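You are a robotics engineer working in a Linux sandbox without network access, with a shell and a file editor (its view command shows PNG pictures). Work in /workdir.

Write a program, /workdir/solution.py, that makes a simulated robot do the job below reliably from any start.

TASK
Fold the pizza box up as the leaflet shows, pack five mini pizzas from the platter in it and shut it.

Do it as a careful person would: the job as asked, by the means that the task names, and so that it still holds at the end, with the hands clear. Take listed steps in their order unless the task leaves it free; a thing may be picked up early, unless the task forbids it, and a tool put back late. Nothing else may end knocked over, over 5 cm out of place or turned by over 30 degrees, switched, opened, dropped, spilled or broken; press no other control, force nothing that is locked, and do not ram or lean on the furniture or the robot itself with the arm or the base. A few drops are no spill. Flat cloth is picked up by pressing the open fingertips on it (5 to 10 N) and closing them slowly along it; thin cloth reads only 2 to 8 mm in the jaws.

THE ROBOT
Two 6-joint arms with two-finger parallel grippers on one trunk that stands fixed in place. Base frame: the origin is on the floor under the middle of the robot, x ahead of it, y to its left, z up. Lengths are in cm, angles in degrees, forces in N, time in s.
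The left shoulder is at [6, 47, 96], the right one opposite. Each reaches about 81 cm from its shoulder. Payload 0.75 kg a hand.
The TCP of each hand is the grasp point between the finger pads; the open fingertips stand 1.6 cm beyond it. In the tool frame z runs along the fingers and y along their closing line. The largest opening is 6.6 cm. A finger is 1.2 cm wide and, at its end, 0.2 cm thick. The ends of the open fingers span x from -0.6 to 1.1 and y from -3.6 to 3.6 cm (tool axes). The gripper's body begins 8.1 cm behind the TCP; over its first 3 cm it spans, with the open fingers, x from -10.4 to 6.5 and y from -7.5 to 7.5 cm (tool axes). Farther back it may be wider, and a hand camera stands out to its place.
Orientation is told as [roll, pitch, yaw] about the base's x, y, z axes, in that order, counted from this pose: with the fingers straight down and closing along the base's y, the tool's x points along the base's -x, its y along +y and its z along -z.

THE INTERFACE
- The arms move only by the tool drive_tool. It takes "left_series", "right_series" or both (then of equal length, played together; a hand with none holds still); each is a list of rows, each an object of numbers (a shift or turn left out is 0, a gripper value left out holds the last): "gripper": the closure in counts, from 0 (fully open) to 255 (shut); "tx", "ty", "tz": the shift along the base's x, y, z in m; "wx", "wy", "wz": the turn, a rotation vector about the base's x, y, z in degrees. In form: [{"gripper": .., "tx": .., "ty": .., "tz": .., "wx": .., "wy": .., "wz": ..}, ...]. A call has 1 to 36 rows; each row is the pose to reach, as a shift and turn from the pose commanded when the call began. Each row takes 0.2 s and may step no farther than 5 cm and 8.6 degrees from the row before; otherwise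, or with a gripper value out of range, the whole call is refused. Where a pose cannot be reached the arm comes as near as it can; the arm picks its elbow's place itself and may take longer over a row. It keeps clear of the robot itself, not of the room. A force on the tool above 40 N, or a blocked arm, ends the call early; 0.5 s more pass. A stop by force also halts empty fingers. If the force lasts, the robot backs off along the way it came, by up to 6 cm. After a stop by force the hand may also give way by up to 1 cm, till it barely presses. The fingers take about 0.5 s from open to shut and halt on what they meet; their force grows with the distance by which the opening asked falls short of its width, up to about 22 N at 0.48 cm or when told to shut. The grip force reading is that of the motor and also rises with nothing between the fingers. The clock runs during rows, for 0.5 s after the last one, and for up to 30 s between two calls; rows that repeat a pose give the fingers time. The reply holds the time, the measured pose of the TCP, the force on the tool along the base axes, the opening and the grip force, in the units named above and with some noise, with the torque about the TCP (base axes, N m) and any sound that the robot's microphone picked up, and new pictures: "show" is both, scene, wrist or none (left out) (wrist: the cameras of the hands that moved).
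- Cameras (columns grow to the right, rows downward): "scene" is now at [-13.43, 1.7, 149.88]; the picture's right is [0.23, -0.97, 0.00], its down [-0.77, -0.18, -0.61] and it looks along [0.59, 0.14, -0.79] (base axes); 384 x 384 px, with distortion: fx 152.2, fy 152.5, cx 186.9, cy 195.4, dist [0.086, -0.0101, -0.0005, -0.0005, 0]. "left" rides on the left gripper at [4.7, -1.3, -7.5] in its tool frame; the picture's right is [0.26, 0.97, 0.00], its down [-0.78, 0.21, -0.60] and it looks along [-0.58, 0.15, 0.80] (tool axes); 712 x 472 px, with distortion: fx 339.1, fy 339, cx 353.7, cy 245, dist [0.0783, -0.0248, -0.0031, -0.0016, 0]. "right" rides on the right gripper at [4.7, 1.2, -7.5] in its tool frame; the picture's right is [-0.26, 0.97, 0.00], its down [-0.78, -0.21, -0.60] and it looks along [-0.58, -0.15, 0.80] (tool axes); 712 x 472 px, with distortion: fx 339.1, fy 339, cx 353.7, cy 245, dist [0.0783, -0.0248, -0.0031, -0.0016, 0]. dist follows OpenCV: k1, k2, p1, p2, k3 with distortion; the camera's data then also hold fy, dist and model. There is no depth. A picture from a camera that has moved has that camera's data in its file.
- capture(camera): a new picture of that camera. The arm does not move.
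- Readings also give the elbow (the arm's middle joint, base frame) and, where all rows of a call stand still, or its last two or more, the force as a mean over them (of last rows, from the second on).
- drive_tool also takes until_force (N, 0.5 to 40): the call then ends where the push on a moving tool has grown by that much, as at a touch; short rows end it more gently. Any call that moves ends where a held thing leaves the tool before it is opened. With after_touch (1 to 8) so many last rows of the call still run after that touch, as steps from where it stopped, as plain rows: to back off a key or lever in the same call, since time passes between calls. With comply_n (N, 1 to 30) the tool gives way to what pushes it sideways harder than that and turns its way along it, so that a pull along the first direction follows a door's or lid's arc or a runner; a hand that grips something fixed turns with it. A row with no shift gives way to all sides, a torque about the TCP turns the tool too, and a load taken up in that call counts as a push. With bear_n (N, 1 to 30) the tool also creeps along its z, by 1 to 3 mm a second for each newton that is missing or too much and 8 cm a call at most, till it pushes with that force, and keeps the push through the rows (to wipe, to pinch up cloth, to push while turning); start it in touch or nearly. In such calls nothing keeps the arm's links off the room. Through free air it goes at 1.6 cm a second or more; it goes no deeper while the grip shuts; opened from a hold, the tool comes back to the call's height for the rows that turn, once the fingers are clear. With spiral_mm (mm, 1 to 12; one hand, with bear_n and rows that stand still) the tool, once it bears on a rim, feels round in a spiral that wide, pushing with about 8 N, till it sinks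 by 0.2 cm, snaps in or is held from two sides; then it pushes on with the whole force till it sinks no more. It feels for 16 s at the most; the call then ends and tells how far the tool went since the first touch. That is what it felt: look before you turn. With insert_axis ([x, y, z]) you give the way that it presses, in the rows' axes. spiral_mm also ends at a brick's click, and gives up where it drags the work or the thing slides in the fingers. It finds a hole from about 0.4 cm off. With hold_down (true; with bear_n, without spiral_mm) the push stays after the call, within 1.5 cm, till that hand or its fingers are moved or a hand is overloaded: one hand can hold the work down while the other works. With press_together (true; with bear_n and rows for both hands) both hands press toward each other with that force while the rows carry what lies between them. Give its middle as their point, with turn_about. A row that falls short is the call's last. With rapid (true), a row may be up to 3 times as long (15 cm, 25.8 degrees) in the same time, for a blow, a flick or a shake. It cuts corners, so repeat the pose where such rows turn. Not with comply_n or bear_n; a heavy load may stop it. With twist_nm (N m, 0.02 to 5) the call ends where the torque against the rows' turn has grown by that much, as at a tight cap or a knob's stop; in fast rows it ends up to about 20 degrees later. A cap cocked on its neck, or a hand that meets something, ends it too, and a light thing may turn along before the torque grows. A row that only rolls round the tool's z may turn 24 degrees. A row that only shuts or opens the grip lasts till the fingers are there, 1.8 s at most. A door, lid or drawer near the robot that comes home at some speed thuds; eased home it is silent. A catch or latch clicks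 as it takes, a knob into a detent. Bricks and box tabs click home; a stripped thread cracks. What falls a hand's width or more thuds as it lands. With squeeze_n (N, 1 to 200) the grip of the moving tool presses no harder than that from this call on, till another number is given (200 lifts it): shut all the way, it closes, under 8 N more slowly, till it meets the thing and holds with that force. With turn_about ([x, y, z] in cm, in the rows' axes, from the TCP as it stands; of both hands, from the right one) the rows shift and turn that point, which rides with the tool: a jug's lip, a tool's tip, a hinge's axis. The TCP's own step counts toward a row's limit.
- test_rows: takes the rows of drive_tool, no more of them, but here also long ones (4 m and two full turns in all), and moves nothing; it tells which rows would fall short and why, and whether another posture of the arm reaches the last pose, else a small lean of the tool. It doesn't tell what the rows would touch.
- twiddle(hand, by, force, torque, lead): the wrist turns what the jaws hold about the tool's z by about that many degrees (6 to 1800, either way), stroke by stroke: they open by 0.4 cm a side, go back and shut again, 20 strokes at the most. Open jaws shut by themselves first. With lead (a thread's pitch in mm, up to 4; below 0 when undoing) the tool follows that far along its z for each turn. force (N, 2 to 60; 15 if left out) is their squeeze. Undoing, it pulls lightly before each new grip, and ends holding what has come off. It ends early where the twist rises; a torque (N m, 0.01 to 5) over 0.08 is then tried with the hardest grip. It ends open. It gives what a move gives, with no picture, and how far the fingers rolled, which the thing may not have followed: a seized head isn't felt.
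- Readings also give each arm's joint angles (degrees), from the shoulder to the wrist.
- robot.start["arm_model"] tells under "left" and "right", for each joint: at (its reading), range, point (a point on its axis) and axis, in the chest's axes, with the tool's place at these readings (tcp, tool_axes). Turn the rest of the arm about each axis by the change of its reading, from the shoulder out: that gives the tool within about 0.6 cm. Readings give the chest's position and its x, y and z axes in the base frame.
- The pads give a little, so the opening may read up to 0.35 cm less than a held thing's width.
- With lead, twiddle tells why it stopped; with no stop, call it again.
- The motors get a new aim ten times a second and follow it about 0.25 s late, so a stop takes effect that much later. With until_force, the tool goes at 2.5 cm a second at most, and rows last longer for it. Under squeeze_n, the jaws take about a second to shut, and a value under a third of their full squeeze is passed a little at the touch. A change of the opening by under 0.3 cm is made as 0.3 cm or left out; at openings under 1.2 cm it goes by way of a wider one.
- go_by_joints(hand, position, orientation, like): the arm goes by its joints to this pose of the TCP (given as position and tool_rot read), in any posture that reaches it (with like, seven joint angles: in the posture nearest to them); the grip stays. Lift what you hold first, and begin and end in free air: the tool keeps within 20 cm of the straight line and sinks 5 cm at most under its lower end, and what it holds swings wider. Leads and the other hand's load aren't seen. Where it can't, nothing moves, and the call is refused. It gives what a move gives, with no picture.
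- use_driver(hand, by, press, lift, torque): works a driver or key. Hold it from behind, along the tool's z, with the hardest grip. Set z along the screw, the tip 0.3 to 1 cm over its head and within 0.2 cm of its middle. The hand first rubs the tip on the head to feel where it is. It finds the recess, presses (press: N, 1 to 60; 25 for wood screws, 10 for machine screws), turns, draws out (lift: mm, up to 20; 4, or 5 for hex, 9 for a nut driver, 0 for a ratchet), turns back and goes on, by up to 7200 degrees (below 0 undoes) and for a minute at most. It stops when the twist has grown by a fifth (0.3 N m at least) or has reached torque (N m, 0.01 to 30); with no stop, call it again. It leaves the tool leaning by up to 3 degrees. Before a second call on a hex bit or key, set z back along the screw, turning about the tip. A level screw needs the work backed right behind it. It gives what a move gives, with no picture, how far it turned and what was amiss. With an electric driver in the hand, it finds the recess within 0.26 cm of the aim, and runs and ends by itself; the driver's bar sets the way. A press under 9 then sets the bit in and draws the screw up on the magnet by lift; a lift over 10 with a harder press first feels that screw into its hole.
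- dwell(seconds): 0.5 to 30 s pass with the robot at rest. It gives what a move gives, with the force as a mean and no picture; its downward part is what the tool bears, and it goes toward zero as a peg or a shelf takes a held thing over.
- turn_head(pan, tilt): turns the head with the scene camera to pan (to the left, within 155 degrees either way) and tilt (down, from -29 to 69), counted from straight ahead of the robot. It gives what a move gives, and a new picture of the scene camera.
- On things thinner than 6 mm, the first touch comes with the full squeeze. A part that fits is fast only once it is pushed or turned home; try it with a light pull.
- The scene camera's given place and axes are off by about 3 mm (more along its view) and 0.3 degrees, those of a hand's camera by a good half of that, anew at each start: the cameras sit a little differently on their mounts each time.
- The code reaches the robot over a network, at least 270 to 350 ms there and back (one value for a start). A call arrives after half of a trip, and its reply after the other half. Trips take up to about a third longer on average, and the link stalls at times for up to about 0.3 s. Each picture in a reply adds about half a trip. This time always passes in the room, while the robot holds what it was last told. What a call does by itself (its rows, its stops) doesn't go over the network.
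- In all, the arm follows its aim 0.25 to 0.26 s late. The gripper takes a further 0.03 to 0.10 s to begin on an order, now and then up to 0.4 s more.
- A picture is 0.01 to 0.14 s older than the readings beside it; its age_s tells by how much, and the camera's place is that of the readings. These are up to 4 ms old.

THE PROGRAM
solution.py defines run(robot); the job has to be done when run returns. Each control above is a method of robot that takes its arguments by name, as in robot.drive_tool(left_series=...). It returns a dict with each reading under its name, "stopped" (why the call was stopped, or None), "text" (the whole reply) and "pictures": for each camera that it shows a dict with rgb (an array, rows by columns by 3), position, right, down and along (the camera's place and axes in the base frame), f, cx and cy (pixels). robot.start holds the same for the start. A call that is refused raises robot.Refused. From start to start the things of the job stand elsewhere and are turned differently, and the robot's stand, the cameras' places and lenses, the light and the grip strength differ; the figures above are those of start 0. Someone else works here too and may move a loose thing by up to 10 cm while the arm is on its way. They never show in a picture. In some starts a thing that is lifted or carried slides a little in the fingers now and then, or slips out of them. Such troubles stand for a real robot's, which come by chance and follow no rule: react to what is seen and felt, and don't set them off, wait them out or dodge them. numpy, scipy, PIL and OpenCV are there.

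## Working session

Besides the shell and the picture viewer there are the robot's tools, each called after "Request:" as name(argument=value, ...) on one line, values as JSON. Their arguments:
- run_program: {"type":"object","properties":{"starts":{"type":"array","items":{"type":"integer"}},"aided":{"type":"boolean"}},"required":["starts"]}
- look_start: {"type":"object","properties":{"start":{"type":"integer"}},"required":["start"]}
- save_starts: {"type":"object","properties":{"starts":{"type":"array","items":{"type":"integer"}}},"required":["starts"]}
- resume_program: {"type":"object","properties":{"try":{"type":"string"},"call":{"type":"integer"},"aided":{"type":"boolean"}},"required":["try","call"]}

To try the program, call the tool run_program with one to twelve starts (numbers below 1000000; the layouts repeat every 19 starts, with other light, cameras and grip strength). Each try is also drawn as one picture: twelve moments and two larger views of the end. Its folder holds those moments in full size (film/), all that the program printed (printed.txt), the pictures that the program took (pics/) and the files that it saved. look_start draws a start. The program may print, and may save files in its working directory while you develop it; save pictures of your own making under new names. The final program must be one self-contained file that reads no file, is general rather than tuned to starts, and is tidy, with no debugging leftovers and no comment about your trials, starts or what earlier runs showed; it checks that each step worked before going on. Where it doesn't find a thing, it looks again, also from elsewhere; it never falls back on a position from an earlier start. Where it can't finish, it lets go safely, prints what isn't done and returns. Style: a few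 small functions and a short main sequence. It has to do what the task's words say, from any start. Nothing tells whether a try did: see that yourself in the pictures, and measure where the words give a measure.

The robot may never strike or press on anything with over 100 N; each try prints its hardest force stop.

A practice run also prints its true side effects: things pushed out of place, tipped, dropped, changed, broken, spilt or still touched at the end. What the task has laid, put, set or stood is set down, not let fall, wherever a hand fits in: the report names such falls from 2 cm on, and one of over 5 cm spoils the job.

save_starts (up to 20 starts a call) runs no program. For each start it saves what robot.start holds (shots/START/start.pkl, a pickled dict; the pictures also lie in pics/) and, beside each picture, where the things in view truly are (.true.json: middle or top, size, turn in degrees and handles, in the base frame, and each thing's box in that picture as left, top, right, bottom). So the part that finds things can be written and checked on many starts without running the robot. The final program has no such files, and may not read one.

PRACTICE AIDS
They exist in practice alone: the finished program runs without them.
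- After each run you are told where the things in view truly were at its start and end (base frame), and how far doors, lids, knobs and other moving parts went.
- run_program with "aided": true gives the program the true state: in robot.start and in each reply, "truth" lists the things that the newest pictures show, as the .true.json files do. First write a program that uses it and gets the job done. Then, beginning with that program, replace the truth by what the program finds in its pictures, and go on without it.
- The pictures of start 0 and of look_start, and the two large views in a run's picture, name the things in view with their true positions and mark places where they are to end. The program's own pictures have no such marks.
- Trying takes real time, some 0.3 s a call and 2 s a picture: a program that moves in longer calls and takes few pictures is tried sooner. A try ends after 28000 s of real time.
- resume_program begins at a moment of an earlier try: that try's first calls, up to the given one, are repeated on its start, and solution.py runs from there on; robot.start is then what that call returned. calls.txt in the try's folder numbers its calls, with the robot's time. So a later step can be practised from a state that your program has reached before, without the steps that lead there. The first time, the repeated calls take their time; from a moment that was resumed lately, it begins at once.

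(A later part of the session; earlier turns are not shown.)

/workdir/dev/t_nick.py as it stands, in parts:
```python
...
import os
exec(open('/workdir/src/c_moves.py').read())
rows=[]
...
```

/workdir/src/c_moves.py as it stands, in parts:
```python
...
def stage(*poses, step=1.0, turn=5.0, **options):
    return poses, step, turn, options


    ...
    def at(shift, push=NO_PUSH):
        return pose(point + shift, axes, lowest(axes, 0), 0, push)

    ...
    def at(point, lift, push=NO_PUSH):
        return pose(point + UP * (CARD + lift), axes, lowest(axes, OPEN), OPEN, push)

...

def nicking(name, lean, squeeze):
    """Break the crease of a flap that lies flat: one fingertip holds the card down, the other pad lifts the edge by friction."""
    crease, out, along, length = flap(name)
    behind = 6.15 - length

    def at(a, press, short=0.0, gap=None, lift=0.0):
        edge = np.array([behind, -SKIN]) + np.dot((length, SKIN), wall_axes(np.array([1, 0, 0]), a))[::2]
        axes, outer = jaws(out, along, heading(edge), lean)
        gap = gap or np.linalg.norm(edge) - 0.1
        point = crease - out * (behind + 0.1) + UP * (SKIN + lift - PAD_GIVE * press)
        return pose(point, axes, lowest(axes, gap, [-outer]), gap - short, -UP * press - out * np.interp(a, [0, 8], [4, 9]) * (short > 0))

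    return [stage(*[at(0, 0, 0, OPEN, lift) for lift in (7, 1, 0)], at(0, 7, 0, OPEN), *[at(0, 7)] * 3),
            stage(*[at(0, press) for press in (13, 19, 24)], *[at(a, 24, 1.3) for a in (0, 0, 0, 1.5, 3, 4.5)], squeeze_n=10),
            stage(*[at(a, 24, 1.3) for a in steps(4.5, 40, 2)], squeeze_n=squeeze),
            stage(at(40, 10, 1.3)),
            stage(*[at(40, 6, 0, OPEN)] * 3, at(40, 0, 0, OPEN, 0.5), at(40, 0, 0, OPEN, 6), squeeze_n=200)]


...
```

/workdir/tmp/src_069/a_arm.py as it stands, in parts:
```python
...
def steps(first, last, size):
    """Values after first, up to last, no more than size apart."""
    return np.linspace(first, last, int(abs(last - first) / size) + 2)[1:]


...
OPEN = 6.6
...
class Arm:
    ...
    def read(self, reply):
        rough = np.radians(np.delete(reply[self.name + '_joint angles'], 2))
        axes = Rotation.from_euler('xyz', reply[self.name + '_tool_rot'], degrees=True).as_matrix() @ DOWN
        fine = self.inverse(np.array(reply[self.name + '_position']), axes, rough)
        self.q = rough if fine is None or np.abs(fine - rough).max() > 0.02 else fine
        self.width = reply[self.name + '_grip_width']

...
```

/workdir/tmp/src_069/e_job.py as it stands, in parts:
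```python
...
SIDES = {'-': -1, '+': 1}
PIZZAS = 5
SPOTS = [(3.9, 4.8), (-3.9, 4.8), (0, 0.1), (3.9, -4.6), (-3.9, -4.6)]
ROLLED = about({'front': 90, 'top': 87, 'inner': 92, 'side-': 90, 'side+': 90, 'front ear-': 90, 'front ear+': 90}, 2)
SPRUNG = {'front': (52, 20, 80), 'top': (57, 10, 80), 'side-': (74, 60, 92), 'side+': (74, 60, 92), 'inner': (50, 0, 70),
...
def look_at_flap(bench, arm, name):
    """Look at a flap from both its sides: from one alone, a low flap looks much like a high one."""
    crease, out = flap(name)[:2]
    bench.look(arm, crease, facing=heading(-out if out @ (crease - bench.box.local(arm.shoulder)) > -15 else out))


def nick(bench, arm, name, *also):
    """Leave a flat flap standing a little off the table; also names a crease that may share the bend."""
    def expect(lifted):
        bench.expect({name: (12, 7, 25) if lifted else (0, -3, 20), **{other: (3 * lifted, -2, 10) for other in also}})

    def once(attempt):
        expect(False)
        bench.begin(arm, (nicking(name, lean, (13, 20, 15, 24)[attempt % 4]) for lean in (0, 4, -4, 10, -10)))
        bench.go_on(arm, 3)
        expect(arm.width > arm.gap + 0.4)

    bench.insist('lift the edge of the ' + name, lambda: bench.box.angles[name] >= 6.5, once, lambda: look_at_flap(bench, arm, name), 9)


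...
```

```bash
cd /workdir; cat src/d_bench.py
```

```text
# ---------------------------------------------------------------- the robot at the table

HEAD_AIMS = (5, 55), (-20, 58), (30, 58)
MIDDLE = np.array([0, 8.0, 0])
NEAREST_X, FARTHEST_X = 27.0, 64.5
SHOVES = ('wing+', (13.15, 28), -12), ('front', (-9.25, -18.3), 24), ('flap', (8.4, 35.6), -7)


class Bench:
    """Does movements, and keeps its idea of the box up to date."""

    def __init__(self, robot):
        self.robot, self.rig = robot, Rig(robot)
        self.left, self.right = self.rig.arms
        self.box, self.home, self.guesses = Box([40, 10, TABLE], 0), None, [{}]
        self.todo, self.firmness = {arm: [] for arm in self.rig.arms}, 1.0

    def other(self, arm):
        return self.left if arm is self.right else self.right

    def azimuth(self, arm, point):
        """The direction from a shoulder to a point, both in the box's axes."""
        return heading(point - self.box.local(arm.shoulder))

    def upright(self, arm, point):
        """Tool axes for pressing on a point, the best first. Near the shoulder the fingers lean back, as they would wedge otherwise."""
        near = np.linalg.norm(flat(point - self.box.local(arm.shoulder))) < 42
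        return (pointing(self.azimuth(arm, point), tilt) for tilt in ((-15, -5, 5) if near else (8, 14, 21, 28, 35)))

    def plan(self, arm, stages):
        p, axes, gap, _ = self.box.hand(stages[0][0][0])
        plans, row = [], (arm.solve(p, axes), gap, NO_PUSH)
        for poses, step, turn, options in stages:
            poses = [(p, axes, gap, push * self.firmness) for p, axes, gap, push in map(self.box.hand, poses)]
            plans.append((arm.line(row, poses, step, turn), options))
            row = plans[-1][0][-1]
        return plans

    def begin(self, arm, movements):
        """Fly to the start of the first of these movements that the arm can follow to its end, clear of the other arm."""
        self.finish(arm)
        for stages in movements:
            try:
                plans = self.plan(arm, stages)
            except OutOfReach:
                continue
            first = plans[0][0]
            if arm.clearance(first, self.other(arm)) > 1.3:
                self.rig.fly(arm, *first[0][:2])
                self.todo[arm] = plans
                return
        raise OutOfReach("out of the %s hand's reach" % arm.name)

    def go_on(self, arm, count=1):
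        """Play the next stages of the arm's movement."""
        for _ in range(count):
            plan, options = self.todo[arm].pop(0)
            reply = self.rig.play(arm, plan, **options)
        return reply

    def repeat(self, arm, done, tries=4):
        """Play the next stage again and again; gives whether it had its effect."""
        plan, options = self.todo[arm].pop(0)
        return any(self.rig.play(arm, plan, **options) and done() for _ in range(tries))

    def go_until(self, arm, done):
        """Play no more stages than it takes, and then the last one."""
        for _ in self.todo[arm][:-1]:
            if not done():
                self.go_on(arm)
        del self.todo[arm][:-1]
        self.finish(arm)

    def finish(self, arm):
        return self.go_on(arm, len(self.todo[arm])) if self.todo[arm] else None

    def do(self, arm, movements):
        self.begin(arm, movements)
        return self.finish(arm)

    def hold(self, arm, v, force, tilt):
        """Hold the base down with one hand, until that hand is given something else to do."""
        point = np.array([0, v, CARD])
        if not self.todo[arm]:
            self.begin(arm, (pressing(point, pointing(self.azimuth(arm, point) + 10 * arm.sign, tilt + more), force) for more in (0, 5, 10, 15)))
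            self.go_on(arm)

    def park(self, *arms):
        for arm in arms:
            self.finish(arm)
            q = arm.solve(np.array([30, -32 * arm.sign, 102]), DOWN)
            if np.abs(q - arm.goal).max() > 0.1 or arm.adrift:
                self.rig.fly(arm, q, OPEN)

    def let_go(self):
        """Give up the present movements: loosen both grips and lift the hands straight up."""
        for arm in self.rig.arms:
            self.todo[arm], (p, axes) = [], arm.pose(arm.goal)
            gap = min(arm.width + 1.3 * (arm.width > 0.1), OPEN)
            lifts = [0.3] * 4 + list(steps(0.3, max(TABLE + 15 - p[2], 1), 3))
            for count in range(len(lifts), 0, -1):
                try:
                    plan = arm.line((arm.goal, gap, NO_PUSH), [(p + UP * h, axes, gap, NO_PUSH) for h in lifts[:count]], 1.5)
                    self.rig.play(arm, plan, squeeze_n=200)
                    break
                except Trouble:
                    continue

    def photograph(self, arm, poses):
        """A picture of the hand camera from the first of these poses that the arm reaches."""
        return self.do(arm, ([stage(p, show='wrist')] for p in poses))['pictures'][arm.name]

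    def view(self, arm, target, distance, tilt, azimuth):
        """A view of a point of the box, just ahead of the fingertips."""
        picture = self.photograph(arm, (pose(target, pointing(azimuth, tilt + more), [-2, 0, distance], OPEN) for more in (0, 7, -7, 14, -14, 21)))
        return View(picture, *arm.camera(picture, arm.q))

    def overview(self, attempt=0):
        """A view of the whole table from the head."""
        pan, tilt = HEAD_AIMS[attempt % len(HEAD_AIMS)]
        picture = self.robot.turn_head(pan=pan, tilt=tilt)['pictures']['scene']
        return View(picture, *camera_of(picture))

    def expect(self, *guesses):
        """Note how creases may be after the next movement: each guess gives for some a likely, lowest and highest angle."""
        self.guesses = guesses

    def guessed(self, guess):
        return self.box.but(angles={name: likely for name, (likely, _, _) in guess.items()})

    def look(self, arm, target, distance=18, tilt=20, facing=None):
        """Measure the box's place with a hand camera. Creases that may have moved get a further view, from aside or facing this way."""
        target = np.array(target, float)
        azimuth = self.azimuth(arm, target)
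        further = (distance + 4, tilt - 12, azimuth + 40 * arm.sign) if facing is None else (16, 5, facing)
        views = [self.view(arm, target, *further)] if any(self.guesses) else []
        for farther, aside in ((0, 0), (7, -20), (7, 20)):
            views.append(self.view(arm, target, distance + farther, tilt, azimuth + aside * arm.sign))
            fits = [track(views, self.guessed(guess), {name: angles[1:] for name, angles in guess.items()}) for guess in self.guesses]
            fit = max(fits, key=Fit.evidence)
            if fit.good:
                self.box, self.guesses = fit.box, [{}]
                return views[-1]
        raise Trouble('the box is not where it was')

    def search(self, turn, within):
        """Find the box roughly with the head camera, turned and shifted by no more than this."""
        self.park(*self.rig.arms)
        for attempt in range(len(HEAD_AIMS)):
            view = self.overview(attempt)
            box = find_box(view, [self.guessed(guess).but(turn=a) for guess in self.guesses for a in np.arange(-turn, turn, 3)], within)
            if box:
                self.box = Box(box.place, box.yaw, self.box.angles)
                return view
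        raise Trouble('the box is nowhere to be seen')

    def off_home(self):
        """The shift, in the box's axes, and the turn that would bring the box to its place."""
        return flat(self.box.local(self.home.world(MIDDLE)) - MIDDLE), wrapped(self.home.yaw - self.box.yaw)

    def at_home(self, distance, angle):
        shift, turn = self.off_home()
        return np.linalg.norm(shift) <= distance and abs(turn) <= angle

    def slide(self, shift):
        """Shift the box with a hand that presses on its base or, if that lies too near the robot, on its lid."""
        arm = self.left if self.box.angles['back'] < 8 else self.right
        spots = [flat((0, v)) for v in ((1, 8, 12, 17, 22) if arm is self.left else (-2,))]
        spot = max(spots, key=lambda spot: min(self.box.world(spot)[0], self.box.world(spot + shift)[0], NEAREST_X))
        self.park(self.other(arm))
        self.do(arm, (dragging(spot, spot + shift + unit(shift), axes) for axes in self.upright(arm, spot + shift / 3)))
        self.box = self.box.but(self.box.axes @ shift)
        self.look(arm, spot, 22)

    def shoves(self, turn):
        """The ways to turn the box by drawing an edge toward a shoulder: the arm, the fingertips' path and the box afterwards."""
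        for name, (u, v), pivot_v in SHOVES:
            edge, pivot, out = flat((u * np.sign(turn), v)), flat((0, pivot_v)), ACROSS * np.sign(u * turn)
            path = [edge + out * 1.8] + [pivot + rz(np.radians(a)) @ (edge - pivot) for a in np.linspace(0, turn, 5)]
            for arm in sorted(self.rig.arms, key=lambda arm: np.linalg.norm(self.box.local(arm.shoulder) - edge)):
                if self.box.angles[name] <= 10 and unit(flat(self.box.local(arm.shoulder) - edge)) @ out < 0.15:
                    yield arm, np.array(path), self.box.but(self.box.axes @ (pivot - rz(np.radians(turn)) @ pivot), turn)

    def swing(self, arm, path, after):
        self.park(self.other(arm))
        self.do(arm, (shoving(path, pointing(self.azimuth(arm, path[1]), tilt)) for tilt in (5, 15, 25, 35)))
        self.box = after
        self.look(arm, MIDDLE, 22)

    def nudge_home(self, angle):
        shift, turn = self.off_home()
        if abs(turn) > angle and np.linalg.norm(shift) <= 6:
            for arm, path, after in self.shoves(np.clip(turn, -16, 16)):
                if all(NEAREST_X <= x <= FARTHEST_X for x, _, _ in self.box.world(path)):
                    return self.swing(arm, path, after)
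        self.slide(shift)

    def move_box(self, home, distance, angle):
        """Give the box a new place and bring it there."""
        self.home = home
        self.insist('slide the box into place', lambda: self.at_home(distance, angle), lambda _: self.nudge_home(angle), tries=10, at_home=False)

    def recover(self):
        """Take the hands away and find the box anew; creases that were in doubt stay so."""
        guesses = self.guesses
        self.let_go()
        self.search(45, 16)
        if self.box.angles['back'] < 8:
            self.look(self.left, MIDDLE / 2, 24)
        else:
            self.look(self.right, (0, -4, 2), 26, 35)
        self.park(*self.rig.arms)
        self.guesses = guesses

    def insist(self, aim, done, action, inspect=lambda: None, tries=4, at_home=True):
        """Act and inspect till it has had its effect.

        A box that has strayed is slid back first. After trouble it is sought anew, and after too much force the hands press less.
        """
        trouble, firmness = None, 1.0
        for attempt in range(tries):
            try:
                if trouble:
                    self.recover()
                    inspect()
                if done():
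                    return
                if at_home and not self.at_home(*(1.5, 5) if isinstance(trouble, OutOfReach) else (3, 12)):
                    self.move_box(self.home, 1.2, 5 if self.box.angles['front'] < 10 else 12)
                    self.park(*self.rig.arms)
                trouble, self.firmness = None, firmness
                action(attempt)
                inspect()
            except Trouble as new_trouble:
                trouble, firmness = new_trouble, max(firmness - 0.1 * ('passed its limit' in str(new_trouble)), 0.8)
                print('Trying again to %s: %s' % (aim, trouble))
            self.firmness = 1.0
        if trouble or not done():
            raise Trouble('could not ' + aim)


# ---------------------------------------------------------------- getting ready

SHOTS = (0, 14, 19, 15, 0), (6, 8, 14, 10, 60), (-6, 6, 14, 20, -50), (3, 2, 9, 35, 15), (2, 10, 12, 5, 110), (-3, 10, 16, 25, -20)
WORK_X, PACK_X = 41.5, 40.5
CLEAR_X, TRUNK, TURN_Y, TURN_STEP = 57.5, 10.0, 22.0, 16.0
SINK = 0.04


def take_shots(bench, arm):
    """Pictures of the flat blank with the wrist in many postures."""
    shots, end = [], np.sign(bench.box.local(arm.shoulder)[1])
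    for u, v, height, tilt, roll in SHOTS:
        point = np.array([u, v * end, height])
        axes = (pointing(bench.azimuth(arm, point), tilt + more, -roll * arm.sign) for more in (0, 10, 20, 30))
        try:
            picture = bench.photograph(arm, (pose(point, a, np.zeros(3), OPEN) for a in axes))
        except OutOfReach:
            continue
        shots.append((arm, arm.q, picture))
        arm.learn_softness()
    bench.park(arm)
    return shots


def touch_blank(bench, arm):
    """The arm's readings with its fingertips on the flat blank. If they press too hard, the blank is higher than it looked."""
    for height in (0, 0.25, 0.5, 0.75):
        point = np.array([0, 13 * np.sign(bench.box.local(arm.shoulder)[1]), height])
        bench.begin(arm, (pressing(point, axes, 8) for axes in bench.upright(arm, point)))
        try:
            bench.go_on(arm)
        except Trouble:
            bench.let_go()
            continue
        touch = arm, arm.q
        bench.park(arm)
        return touch
    raise Trouble('could not feel the blank')


def fit_arms(arms, sights, touches, box):
    """Set the arms' errors so that all sights and touches of the box agree; gives the box and each sight's misfit."""
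    def placed(x):
        return Box(box.place + x[:3], box.yaw + x[3])

    def misfits(x):
        moved = placed(x)
        for arm, error in zip(arms, x[4:].reshape(len(arms), -1)):
            arm.error = error
        for arm, q, picture, fit in sights:
            axes, eye = arm.camera(picture, q)
            turn = rotvec(box.axes @ moved.axes.T @ axes @ fit.views[0].axes.T)
            spread = fit.covariance[:6, :6] + np.diag([np.radians(0.08)] * 3 + [0.04] * 3) ** 2
            yield np.linalg.solve(np.linalg.cholesky(spread), np.r_[turn, box.world(moved.local(eye)) - fit.views[0].eye] - fit.nudges[0])
        for p, axes in (arm.pose(q) for arm, q in touches):
            yield [(moved.local(p + axes @ lowest(axes, 0))[2] - CARD + SINK) / 0.04]

    size = np.r_[2, 2, 0.4, 6, np.tile(ERROR_SIZE, len(arms))]
    best = least_squares(lambda x: np.concatenate([*misfits(x), x / size]), np.zeros(len(size)), loss='soft_l1', f_scale=2.5,
                         x_scale=size, max_nfev=25).x
    return placed(best), [np.sqrt(np.mean(np.square(miss))) for miss in misfits(best)]


def calibrate(bench, arms):
    """Learn how far the hands truly are from their readings, with the blank as a target."""
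    for _ in range(3):
        shots = [shot for arm in arms for shot in take_shots(bench, arm)]
        for camera, reaches in (((4, 1.5), (50, 30, 16, 8, 5, 4)), ((2, 1), (24, 12, 6, 4))):
            sights = [(arm, q, picture, Fit([View(picture, *arm.camera(picture, q))], bench.box, camera, (0.001, 0.001), {}, reaches))
                      for arm, q, picture in shots]
            sights, target = [sight for sight in sights if sight[3].count >= 30], bench.box
            bench.box, misfit = fit_arms(arms, sights, [], target)
        if all(sum(sight[0] is arm and miss < 2 for sight, miss in zip(sights, misfit)) >= 5 for arm in arms):
            bench.box, _ = fit_arms(arms, sights, [touch_blank(bench, arm) for arm in arms], target)
            return
        bench.search(45, 16)
    raise Trouble('could not get a steady sight of the blank')


def free_place(view, box, x, front, first_y):
    """A square pose of the box, as near to the right hand as the platter allows; front is how far its end reaches."""
    cells = np.dstack([GRID, np.full(GRID.shape[:2], box.place[2])])[card_map(view) > 0]
    others = cells[~covers(box, view.eye, cells, 2.5) & ~covers(Box(box.place, box.yaw), view.eye, cells, 2.5)]
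    for y in np.arange(first_y, first_y + 12):
        ahead = others - [x, y, 0]
        if np.sum((np.abs(ahead[:, 0]) < 12) & (ahead[:, 1] > -front - 3) & (ahead[:, 1] < 0)) < 6:
            break
    return Box([x, y, box.place[2]], 0, box.angles)


def turn_round(bench):
    """Walk round a blank whose lid lies the wrong way, short of the leaflet and beside the robot's trunk."""
    def corners(box):
        return box.world(np.vstack(OUTLINES) @ np.eye(2, 3))

    def leeway(shove):
        """How far back and ahead the box might be slid before this shove."""
        return NEAREST_X - bench.box.world(shove[1])[:, 0].min(), CLEAR_X - max(corners(box)[:, 0].max() for box in (bench.box, shove[2]))

    def one_step(_):
        shove = max(bench.shoves(min(-bench.box.yaw % 360, TURN_STEP)), key=lambda shove: np.diff(leeway(shove)), default=None)
        if shove is None:
            raise Trouble('no edge to push on')
        back, ahead = leeway(shove)
        aside = max([TURN_Y - shove[2].world(MIDDLE)[1]] + [TRUNK - y for x, y, _ in corners(shove[2]) if x < TRUNK])
        if back < 1 and -1 < ahead < 6 and -10 < aside < 3:
            bench.swing(*shove)
        else:
            bench.slide(flat((max(ahead - 2, (back + ahead) / 2), aside)) @ bench.box.axes)

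    bench.insist('turn the blank round', lambda: abs(bench.box.yaw) < 8, one_step, tries=48, at_home=False)


def lay_out(bench):
    """Find the blank and lay it where both hands can work on it."""
    goal = free_place(bench.search(180, 60), bench.box, WORK_X, 20.2, 6)
    calibrate(bench, bench.rig.arms)
    if abs(bench.box.yaw) > 60:
        turn_round(bench)
    bench.move_box(goal, 1, 3)
    bench.park(*bench.rig.arms)
```

```bash
cd /workdir; sed -n 75,275p src/e_job.py
```

```text
    tuck_ear(bench, bench.left, 'back ear-', 86, 178, 10)
    bench.park(bench.left, bench.right)
    tuck_ear(bench, bench.right, 'front ear-', 62, 145, 15)
    tuck_ear(bench, bench.right, 'front ear+', 62, 145, 30)


def raise_front(bench):
    def push_over(_):
        bench.hold(bench.left, 6, 18, 37)
        edge = bench.box.point('inner', [0, -20.2, 0]) - flap('front')[0]
        bench.expect({'front': (50, min(bench.box.angles['front'] - 4, 20), 70), 'top': (2, 0, 14)})
        bench.do(bench.right, (stroking('front', heading([-edge[1], edge[2]]), 115, lean, 20, 6, 0.5) for lean in leans(0)))

    bench.insist('raise the front wall', lambda: bench.box.angles['front'] >= 40, push_over, lambda: bench.look(bench.right, (0, -12, 2), 20, 0), 6)


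def roll_front(bench):
    """Roll the inner wall over the front ears. The left hand holds first one side upright, then the other, so that their ears get caught."""
    def clamp(side):
        bench.begin(bench.left, (clamping(side, lean) for lean in leans(25)))
        bench.go_on(bench.left)

    def roll(_):
        angles, bench.rig.heard = bench.box.angles, ''
        bench.expect(SPRUNG)
        clamp(1)
        bench.begin(bench.right, (rolling(angles['front'], angles['top'] + angles['inner'], lean) + seating(lean) for lean in range(0, 30, 4)))
        bench.go_on(bench.right, 2)
        clamp(-1)
        bench.go_on(bench.right)
        if not bench.repeat(bench.right, lambda: 0.6 < bench.right.width < 1.2):
            raise Trouble('the two walls are not together')
        bench.go_on(bench.right)
        bench.finish(bench.left)
        bench.expect(ROLLED, SPRUNG)
        ridge = np.array([-7, bench.box.local(bench.right.pose(bench.right.q)[0])[1] + 0.5, WALL + 0.2])
        bench.begin(bench.left, (pressing(ridge, jaws(ACROSS, FORWARD, 38, lean)[0], 25, UP * 4 - FORWARD * 12) for lean in (5, 10, 15)))
        bench.go_on(bench.left)
        bench.go_until(bench.right, lambda: 'click' in bench.rig.heard)
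        bench.park(bench.left)
        if 'click' in bench.rig.heard:
            bench.expect(ROLLED)

    bench.park(*bench.rig.arms)
    bench.move_box(free_place(bench.overview(), bench.box, PACK_X, 12, 0), 1.5, 8)
    bench.insist('roll the front wall', lambda: bench.box.angles['front'] > 82 and bench.box.angles['inner'] > 80, roll,
                 lambda: bench.look(bench.right, (0, -6, 2), 18, 12))
    bench.park(bench.right)


def raise_lid(bench):
    """Fold the lid's wings and flap while it still lies flat, and bring it up. The flap is left springy: that will hold the lid shut."""
    def lift(_):
        bench.hold(bench.right, -4, 15, 25)
        angle = bench.box.angles['back']
        bench.expect({'back': (21, min(angle - 4, 0), 50)})
        bench.do(bench.left, (raising_lid(angle, lean) for lean in leans(0)))

    curl(bench, bench.left, 'wing+', 88, 178, -15)
    curl(bench, bench.left, 'flap', 46, 109, 5)
    curl(bench, bench.left, 'wing-', 88, 178, 5)
    bench.insist('raise the lid', lambda: bench.box.angles['back'] >= 12, lift, lambda: bench.look(bench.left, (0, 20, 4), 24))
    bench.park(*bench.rig.arms)


def pizzas_in_box(bench):
    """The places of the packed pizzas in the box's axes, from two views."""
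    arm, target, packed = bench.right, np.array([-2.5, -2.5, 0]), []
    for view in bench.look(arm, target, 26, 10), bench.view(arm, target, 24, 10, bench.azimuth(arm, target) + 35):
        for place in map(bench.box.local, find_pizzas(view, bench.box.world([0, 0, CARD + PIZZA_HEIGHT]), 14)):
            if np.abs(place[:2]).max() < 8.5 and all(np.linalg.norm(place - other) > 3 for other in packed):
                packed.append(place)
    return packed


def free_spot(packed):
    """The next place in the box with room for a pizza and the fingers."""
    def room(spot):
        return min([0.3] + [np.linalg.norm(p[:2] - spot - [du, 0]) - need for p in packed for du, need in ((0, 5.4), (-3.1, 3), (3.1, 3))])

    others = [(u, v) for v in np.linspace(5.2, -4.8, 21) for u in np.linspace(4.4, -4.4, 23)]
    return np.array([*max(SPOTS + others, key=room), CARD + PIZZA_HEIGHT / 2])


def next_pizza(bench):
    """The rough place, in the box's axes, of the nearest pizza that is not yet packed."""
    middle = np.array([42, -18, bench.box.place[2] + PLATTER_HEIGHT + PIZZA_HEIGHT])
    for attempt in range(5):
        if attempt == 1:
            bench.park(bench.right)
        view = bench.overview(attempt) if attempt < 3 else bench.view(bench.right, np.array([0, -20.0 * (attempt - 2), 0]), 30, 5, 20)
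        found = [p for p in map(bench.box.local, find_pizzas(view, middle, 36)) if np.abs(p[:2]).max() > 11]
        if found:
            return min(found, key=np.linalg.norm) - UP * PIZZA_HEIGHT / 2
    raise Trouble('no more pizzas to be seen')


def close_sight(bench, source):
    """Go on toward a pizza and see where its middle truly is: on the platter, or lower down on the table. Also gives whether that is exact."""
    arm = bench.right
    picture = bench.go_on(arm)['pictures'][arm.name]
    view, rough = View(picture, *arm.camera(picture, arm.q)), bench.box.world(source)
    for place in sorted(find_pizzas(view, rough + UP * PIZZA_HEIGHT / 2, 12), key=lambda p: np.linalg.norm(p - rough))[:1]:
        ring = place[:2] + 3.6 * np.array([[cos_sin(a) for a in range(0, 360, 10)]])
        tan, _, clear = view.from_above(view.layers, bench.box.place[2] + PLATTER_HEIGHT, ring)[0].T
        top = bench.box.place[2] + PIZZA_HEIGHT + PLATTER_HEIGHT * (np.median(tan[clear > 0.5]) > view.grey + 0.06)
        place = view.eye + (place - view.eye) * (top - view.eye[2]) / (place[2] - view.eye[2])
        exact = sauce_centre(view, place)
        return bench.box.local(place if exact is None else exact) - UP * PIZZA_HEIGHT / 2, exact is not None
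    return None, False


def aim_at_pizza(bench, target):
    """Bring the open fingers just over a pizza, checking on the way that it is where they aim."""
    arm, source = bench.right, None
    for _ in range(7):
        aimed = next_pizza(bench) if source is None else source
        grip = bench.azimuth(arm, aimed) + 20
        bench.begin(arm, (moving_pizza(aimed, pointing(grip, tilt), target, pointing(82, tilt)) for tilt in range(10, 40, 5)))
        for tolerance in (1.2, 0.4):
            source, exact = close_sight(bench, aimed)
            if not exact or np.linalg.norm(source - aimed) > tolerance:
                break
        else:
            return
        bench.todo[arm] = []
    raise Trouble('no clear sight of a pizza')


def pack(bench):
    def one_more(_):
        aim_at_pizza(bench, free_spot(packed))
        for count in (2, 1):
            bench.go_on(bench.right, count)
            if bench.right.width < 3.5:
                print('The pizza is not in the fingers.')
                return bench.let_go()

    def count():
        packed[:] = pizzas_in_box(bench)

    packed = []
    bench.move_box(bench.home, 1.5, 14)
    bench.insist('pack all the pizzas', lambda: len(packed) >= PIZZAS, one_more, count, 14, False)


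def lid_angle(bench):
    return bench.box.angles['back'] + bench.box.angles['lid']


def tuck_lid(bench):
    """Swing the lid over with the left hand; the right takes it on and bends its flap in behind the front wall."""
    left, right, angles = bench.left, bench.right, bench.box.angles
    bench.expect(about({'back': 88, 'lid': 68}), *OPEN_LID)
    bench.begin(right, (pressing(np.array([0, -9.9, WALL]), pointing(85 - more, 55), 10, FORWARD * 10 + UP * 4) for more in (0, 10, 20)))
    bench.go_on(right)
    bench.begin(left, (swinging_lid(angles['back'], angles['lid'], azimuth) for azimuth in (-75, -65, -55)))
    bench.go_on(left)
    bench.finish(right)
    bench.go_on(left)
    bench.look(right, (0, -10, 4), 16, 40)
    bench.expect(about({'back': 88, 'lid': 88, 'flap': 88}), *OPEN_LID)
    if lid_angle(bench) < 145:
        raise Trouble('the lid has not come over')
    bench.begin(right, (tucking_flap(lid_angle(bench), bench.box.angles['flap'], lean) for lean in leans(3)))
    bench.go_on(right)
    bench.begin(left, (backing(azimuth) for azimuth in (-80, -65)))
    bench.go_on(left)
    bench.finish(right)
    bench.park(left)


def shut(bench):
    """Tuck the lid in and, once it is seen to stay, press it home."""
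    def look():
        bench.look(bench.right, (0, -6, 4), 20, 35)

    def once(_):
        if lid_angle(bench) < 162:
            tuck_lid(bench)
            look()
        if lid_angle(bench) >= 162:
            bench.expect(about({'back': 88, 'lid': 94, 'flap': 86}, 6), *OPEN_LID)
            bench.do(bench.right, (pressing(np.array([0, -7, WALL]), pointing(70, tilt), 5) for tilt in (30, 36)))

    bench.insist('shut the lid', lambda: lid_angle(bench) > 174, once, look, 5, False)


STEPS = lay_out, raise_sides, tuck_ears, raise_front, roll_front, raise_lid, pack, shut


def run(robot):
    bench, left_to_do = Bench(robot), list(STEPS)
    try:
        while left_to_do:
            left_to_do[0](bench)
            del left_to_do[0]
        bench.park(*bench.rig.arms)
    except Trouble as trouble:
        print('Stopped: %s. Not done: %s.' % (trouble, ', '.join(step.__name__.replace('_', ' ') for step in left_to_do) or 'clearing the hands'))
        bench.let_go()
```

```bash
cd /workdir; python3 - <<'E'
import re
p='src/c_moves.py'; s=open(p).read()
s=s.replace('''def nicking(name, lean, squeeze):
    """Break the crease of a flap that lies flat: one fingertip holds the card down, the other pad lifts the edge by friction."""''',
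'''def nicking(name, lean, start, squeeze):
    """Break the crease of a flap that lies flat: one fingertip holds the card down, the other pad lifts the edge by friction.

    The pad starts as if the flap were already up by start degrees, so that it does not wedge on the table.
    """''')
s=s.replace('''    return [stage(*[at(0, 0, 0, OPEN, lift) for lift in (7, 1, 0)], at(0, 7, 0, OPEN), *[at(0, 7)] * 3),
            stage(*[at(0, press) for press in (13, 19, 24)], *[at(a, 24, 1.3) for a in (0, 0, 0, 1.5, 3, 4.5)], squeeze_n=10),
            stage(*[at(a, 24, 1.3) for a in steps(4.5, 40, 2)], squeeze_n=squeeze),''',
'''    return [stage(*[at(start, 0, 0, OPEN, lift) for lift in (7, 1, 0)], at(start, 7, 0, OPEN), *[at(start, 7)] * 3),
            stage(*[at(start, press) for press in (13, 19, 24)], *[at(start + a, 24, 1.3) for a in (0, 0, 0, 1.5, 3)], squeeze_n=13),
            stage(*[at(a, 24, 1.3) for a in steps(start + 3, 40, 2)], squeeze_n=squeeze),''')
open(p,'w').write(s)
p='src/e_job.py'; s=open(p).read()
s=s.replace("(nicking(name, lean, (13, 20, 15, 24)[attempt % 4]) for lean","(nicking(name, lean, *NICKS[attempt % len(NICKS)]) for lean")
s=s.replace("lambda: look_at_flap(bench, arm, name), 9)","lambda: look_at_flap(bench, arm, name), 12)")
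s=s.replace("PIZZAS = 5\n","PIZZAS = 5\nNICKS = (1.5, 14), (2.5, 20), (0, 15), (3.5, 13), (1, 22)\n")
open(p,'w').write(s)
E
grep -n "def steps" -A4 src/a_arm.py; dev/mk.sh -; timeout 500 python3 dev/mock.py 17 2>&1 | tail -5; dev/mk.sh plain; wc -l solution.py; python3 -c "import solution"; cp -r src tmp/src_071
```

```text
55:def steps(first, last, size):
56-    """Values after first, up to last, no more than size apart."""
57-    return np.linspace(first, last, int(abs(last - first) / size) + 2)[1:]
58-
59-
built
        (choice 3) curl/look_at_flap
        (choice 4) tuck_ears/tuck_ear
        (choice 4) raise_front
        (choice 3) one_more/aim_at_pizza
17 done calls 423 clock 1212 pics 98 
1654 solution.py
```

Request:
run_program(starts=[114,102,112,115,116,117,118,119,120,103,105,107])

```text
start 114: the program ran to its end; ended at 118 s after 43 calls; force stops 0; side effects: none; picture: runs/071_start114/film.png
truly, at the start (base frame, cm): pizza box middle [33.7, 33.1, 74.1], turned 31.0 degrees; mini pizza middle [48.1, -9.5, 76.0], turned 75.0 degrees; pizza box inside top [33.7, 33.3, 74.3], turned 31.0 degrees; mini pizza middle [45.1, 5.5, 76.0], turned -135.0 degrees; mini pizza middle [51.1, -0.5, 76.0], turned 5.0 degrees; mini pizza middle [42.1, -3.4, 76.0], turned -65.0 degrees; mini pizza middle [57.1, -6.6, 76.0], turned 145.0 degrees; pizza box front wall middle [40.2, 22.3, 74.1], turned to -0.0 degrees (shut 90.0, open 0.0); pizza box wall top middle [41.6, 20.0, 74.1], turned to 0.0 degrees (shut 90.0, open 0.0); pizza box inner wall middle [43.0, 17.7, 74.1], turned to 0.0 degrees (shut 90.0, open 0.0); pizza box left front ear middle [30.0, 16.0, 74.1], turned to -0.0 degrees (shut 90.0, open 0.0); pizza box left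 side middle [23.4, 26.9, 74.1], turned to 0.0 degrees (shut 90.0, open 0.0); pizza box right front ear middle [50.6, 28.4, 74.1], turned to -0.0 degrees (shut 90.0, open 0.0); platter middle [48.1, -3.5, 74.6], turned -135.0 degrees; pizza box right side middle [44.1, 39.3, 74.1], turned to 0.0 degrees (shut 90.0, open 0.0); pizza box back wall middle [27.3, 43.9, 74.1], turned to -0.0 degrees (shut 90.0, open 0.0)
truly, at the end (base frame, cm): pizza box middle [33.7, 33.1, 74.1], turned 31.0 degrees; mini pizza middle [48.1, -9.5, 76.0], turned 75.0 degrees; pizza box inside top [33.7, 33.3, 74.3], turned 31.0 degrees; mini pizza middle [45.1, 5.5, 76.0], turned -135.0 degrees; mini pizza middle [51.1, -0.5, 76.0], turned 5.0 degrees; mini pizza middle [42.1, -3.4, 76.0], turned -65.0 degrees; mini pizza middle [57.1, -6.6, 76.0], turned 145.0 degrees; pizza box left side middle [23.4, 26.9, 74.1], turned to 0.0 degrees (shut 90.0, open 0.0); pizza box back wall middle [27.3, 43.9, 74.1], turned to -0.0 degrees (shut 90.0, open 0.0); pizza box front wall middle [40.2, 22.3, 74.1], turned to -0.0 degrees (shut 90.0, open 0.0); pizza box right side middle [44.1, 39.3, 74.1], turned to 0.0 degrees (shut 90.0, open 0.0); pizza box left front ear middle [30.0, 16.0, 74.1], turned to -0.0 degrees (shut 90.0, open 0.0); pizza box wall top middle [41.6, 20.0, 74.1], turned to 0.0 degrees (shut 90.0, open 0.0); pizza box right back ear middle [37.6, 50.1, 74.1], turned to 0.0 degrees (shut 90.0, open 0.0); pizza box inner wall middle [43.0, 17.7, 74.1], turned to 0.0 degrees (shut 90.0, open 0.0); pizza box right front ear middle [50.6, 28.4, 74.1], turned to -0.0 degrees (shut 90.0, open 0.0)
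truly, parts that move: pizza box front wall turns from 90 (shut) to 0 (open) degrees: -0 at the start, -0 to -0 on the way, -0 at the end; pizza box wall top turns from 90 (shut) to 0 (open) degrees: 0 at the start, 0 to 0 on the way, 0 at the end; pizza box inner wall turns from 90 (shut) to 0 (open) degrees: 0 at the start, 0 to 0 on the way, 0 at the end; pizza box left front ear turns from 90 (shut) to 0 (open) degrees: -0 at the start, -0 to -0 on the way, -0 at the end; pizza box left side turns from 90 (shut) to 0 (open) degrees: 0 at the start, 0 to 0 on the way, 0 at the end; pizza box right front ear turns from 90 (shut) to 0 (open) degrees: -0 at the start, -0 to -0 on the way, -0 at the end; pizza box right side turns from 90 (shut) to 0 (open) degrees: 0 at the start, 0 to 0 on the way, 0 at the end; pizza box back wall turns from 90 (shut) to 0 (open) degrees: -0 at the start, -0 to -0 on the way, -0 at the end
Stopped: could not get a steady sight of the blank. Not done: lay out, raise sides, tuck ears, raise front, roll front, raise lid, pack, shut.

start 102: the program ran to its end; ended at 2618 s after 932 calls; force stops 0; side effects: none; picture: runs/071_start102/film.png
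truly, at the start (base frame, cm): pizza box middle [30.2, 18.2, 74.1], turned -175.0 degrees; mini pizza middle [36.9, -29.5, 76.0], turned -63.0 degrees; pizza box inside top [30.2, 18.0, 74.3], turned -175.0 degrees; mini pizza middle [32.2, -37.6, 76.0], turned 7.0 degrees; mini pizza middle [45.5, -29.9, 76.0], turned 157.0 degrees; mini pizza middle [49.2, -38.6, 76.0], turned 87.0 degrees; mini pizza middle [40.7, -38.1, 76.0], turned -133.0 degrees; pizza box lid middle [32.2, -6.4, 74.1], turned to 0.0 degrees (shut 90.0, open 0.0); pizza box back wall middle [31.2, 5.6, 74.1], turned to -0.0 degrees (shut 90.0, open 0.0); pizza box left lid wing middle [43.3, -5.8, 74.1], turned to 0.0 degrees (shut 90.0, open 0.0); pizza box left back ear middle [43.2, 6.7, 74.1], turned to 0.0 degrees (shut 90.0, open 0.0); pizza box right lid wing middle [21.2, -7.6, 74.1], turned to 0.0 degrees (shut 90.0, open 0.0); pizza box lid flap middle [33.1, -17.9, 74.1], turned to 0.0 degrees (shut 90.0, open 0.0); pizza box left side middle [42.2, 19.2, 74.1], turned to 0.0 degrees (shut 90.0, open 0.0); platter middle [40.9, -33.9, 74.6], turned 87.0 degrees; pizza box front wall middle [29.1, 30.7, 74.1], turned to -0.0 degrees (shut 90.0, open 0.0)
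truly, at the end (base frame, cm): pizza box middle [40.0, -1.0, 74.1], turned -4.0 degrees; mini pizza middle [43.9, 3.7, 75.1], turned -29.0 degrees; pizza box inside top [40.0, -0.8, 74.3], turned -4.0 degrees; platter middle [40.9, -33.9, 74.6], turned 87.0 degrees; pizza box wall top middle [39.3, -10.8, 79.0], turned to 88.0 degrees (shut 90.0, open 0.0); pizza box left front ear middle [32.6, -10.3, 76.6], turned to 89.6 degrees (shut 90.0, open 0.0); pizza box left back ear middle [33.7, 9.3, 76.6], turned to 89.6 degrees (shut 90.0, open 0.0); pizza box front wall middle [39.3, -11.1, 76.6], turned to 89.4 degrees (shut 90.0, open 0.0); pizza box inner wall middle [39.3, -10.4, 76.6], turned to 91.1 degrees (shut 90.0, open 0.0); pizza box lid flap middle [39.4, -10.0, 76.6], turned to 86.0 degrees (shut 90.0, open 0.0); pizza box back wall middle [40.7, 9.3, 76.6], turned to 87.5 degrees (shut 90.0, open 0.0); pizza box right back ear middle [47.6, 8.4, 76.6], turned to 89.6 degrees (shut 90.0, open 0.0); pizza box left lid wing middle [30.8, 0.1, 76.8], turned to 89.3 degrees (shut 90.0, open 0.0); pizza box lid middle [40.0, -0.3, 78.7], turned to 93.7 degrees (shut 90.0, open 0.0); pizza box left side middle [30.3, -0.3, 76.6], turned to 89.4 degrees (shut 90.0, open 0.0); pizza box right lid wing middle [49.0, -1.2, 76.9], turned to 95.3 degrees (shut 90.0, open 0.0)
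truly, parts that move: pizza box lid turns from 90 (shut) to 0 (open) degrees: 0 at the start, -2.2 to 93.7 on the way, 93.7 at the end; pizza box back wall turns from 90 (shut) to 0 (open) degrees: -0 at the start, -0.3 to 90.5 on the way, 87.5 at the end; pizza box left lid wing turns from 90 (shut) to 0 (open) degrees: 0 at the start, 0 to 172 on the way, 89.3 at the end; pizza box left back ear turns from 90 (shut) to 0 (open) degrees: 0 at the start, -11.4 to 172 on the way, 89.6 at the end; pizza box right lid wing turns from 90 (shut) to 0 (open) degrees: 0 at the start, -0.1 to 172 on the way, 95.3 at the end; pizza box lid flap turns from 90 (shut) to 0 (open) degrees: 0 at the start, 0 to 104.5 on the way, 86 at the end; pizza box left side turns from 90 (shut) to 0 (open) degrees: 0 at the start, 0 to 140.8 on the way, 89.4 at the end; pizza box front wall turns from 90 (shut) to 0 (open) degrees: -0 at the start, -0.3 to 98.1 on the way, 89.4 at the end
Trying again to turn the blank round: the box is not where it was
Trying again to turn the blank round: the box is not where it was
Trying again to turn the blank round: the box is not where it was
Trying again to turn the blank round: the box is not where it was
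Trying again to turn the blank round: the box is not where it was
Trying again to turn the blank round: the box is not where it was
Trying again to slide the box into place: the box is not where it was
Trying again to slide the box into place: the box is not where it was
Trying again to slide the box into place: the box is not where it was
Trying again to slide the box into place: the box is not where it was
Trying again to slide the box into place: the box is not where it was
Trying again to slide the box into place: the box is not where it was

start 112: the program ran to its end; ended at 1467 s after 491 calls; force stops 0; side effects: none; picture: runs/071_start112/film.png
truly, at the start (base frame, cm): pizza box middle [35.2, 9.3, 74.1], turned -4.0 degrees; mini pizza middle [54.0, -25.3, 76.0], turned -166.0 degrees; pizza box inside top [35.2, 9.4, 74.3], turned -4.0 degrees; mini pizza middle [45.5, -25.8, 76.0], turned 54.0 degrees; mini pizza middle [37.0, -26.3, 76.0], turned -86.0 degrees; mini pizza middle [50.3, -33.9, 76.0], turned 124.0 degrees; mini pizza middle [41.7, -34.5, 76.0], turned -16.0 degrees; pizza box front wall middle [34.2, -3.3, 74.1], turned to -0.0 degrees (shut 90.0, open 0.0); pizza box wall top middle [34.0, -6.0, 74.1], turned to 0.0 degrees (shut 90.0, open 0.0); pizza box left front ear middle [22.2, -2.6, 74.1], turned to -0.0 degrees (shut 90.0, open 0.0); pizza box inner wall middle [33.8, -8.7, 74.1], turned to 0.0 degrees (shut 90.0, open 0.0); pizza box left side middle [23.1, 10.2, 74.1], turned to 0.0 degrees (shut 90.0, open 0.0); pizza box right front ear middle [46.2, -4.3, 74.1], turned to -0.0 degrees (shut 90.0, open 0.0); pizza box right side middle [47.2, 8.4, 74.1], turned to 0.0 degrees (shut 90.0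, open 0.0); pizza box back wall middle [36.1, 21.8, 74.1], turned to -0.0 degrees (shut 90.0, open 0.0); pizza box left back ear middle [24.1, 22.6, 74.1], turned to 0.0 degrees (shut 90.0, open 0.0)
truly, at the end (base frame, cm): pizza box middle [41.2, -1.6, 74.1], turned 1.0 degrees; pizza box inside top [41.2, -1.4, 74.3], turned 1.0 degrees; platter middle [45.8, -30.0, 74.6], turned -86.0 degrees; pizza box left front ear middle [34.7, -11.6, 76.6], turned to 89.6 degrees (shut 90.0, open 0.0); pizza box wall top middle [41.4, -11.5, 79.0], turned to 89.1 degrees (shut 90.0, open 0.0); pizza box front wall middle [41.4, -11.8, 76.6], turned to 89.4 degrees (shut 90.0, open 0.0); pizza box left back ear middle [34.0, 8.1, 76.6], turned to 89.5 degrees (shut 90.0, open 0.0); pizza box inner wall middle [41.4, -11.1, 76.6], turned to 90.0 degrees (shut 90.0, open 0.0); pizza box lid flap middle [41.4, -10.6, 76.4], turned to 85.6 degrees (shut 90.0, open 0.0); pizza box back wall middle [41.0, 8.7, 76.6], turned to 87.5 degrees (shut 90.0, open 0.0); pizza box right back ear middle [48.0, 8.4, 76.6], turned to 89.5 degrees (shut 90.0, open 0.0); pizza box left side middle [31.6, -1.8, 76.6], turned to 89.4 degrees (shut 90.0, open 0.0); pizza box left lid wing middle [32.0, -1.4, 76.8], turned to 89.1 degrees (shut 90.0, open 0.0); pizza box lid middle [41.2, -0.9, 78.7], turned to 94.1 degrees (shut 90.0, open 0.0); pizza box right lid wing middle [50.2, -1.0, 76.8], turned to 96.8 degrees (shut 90.0, open 0.0)
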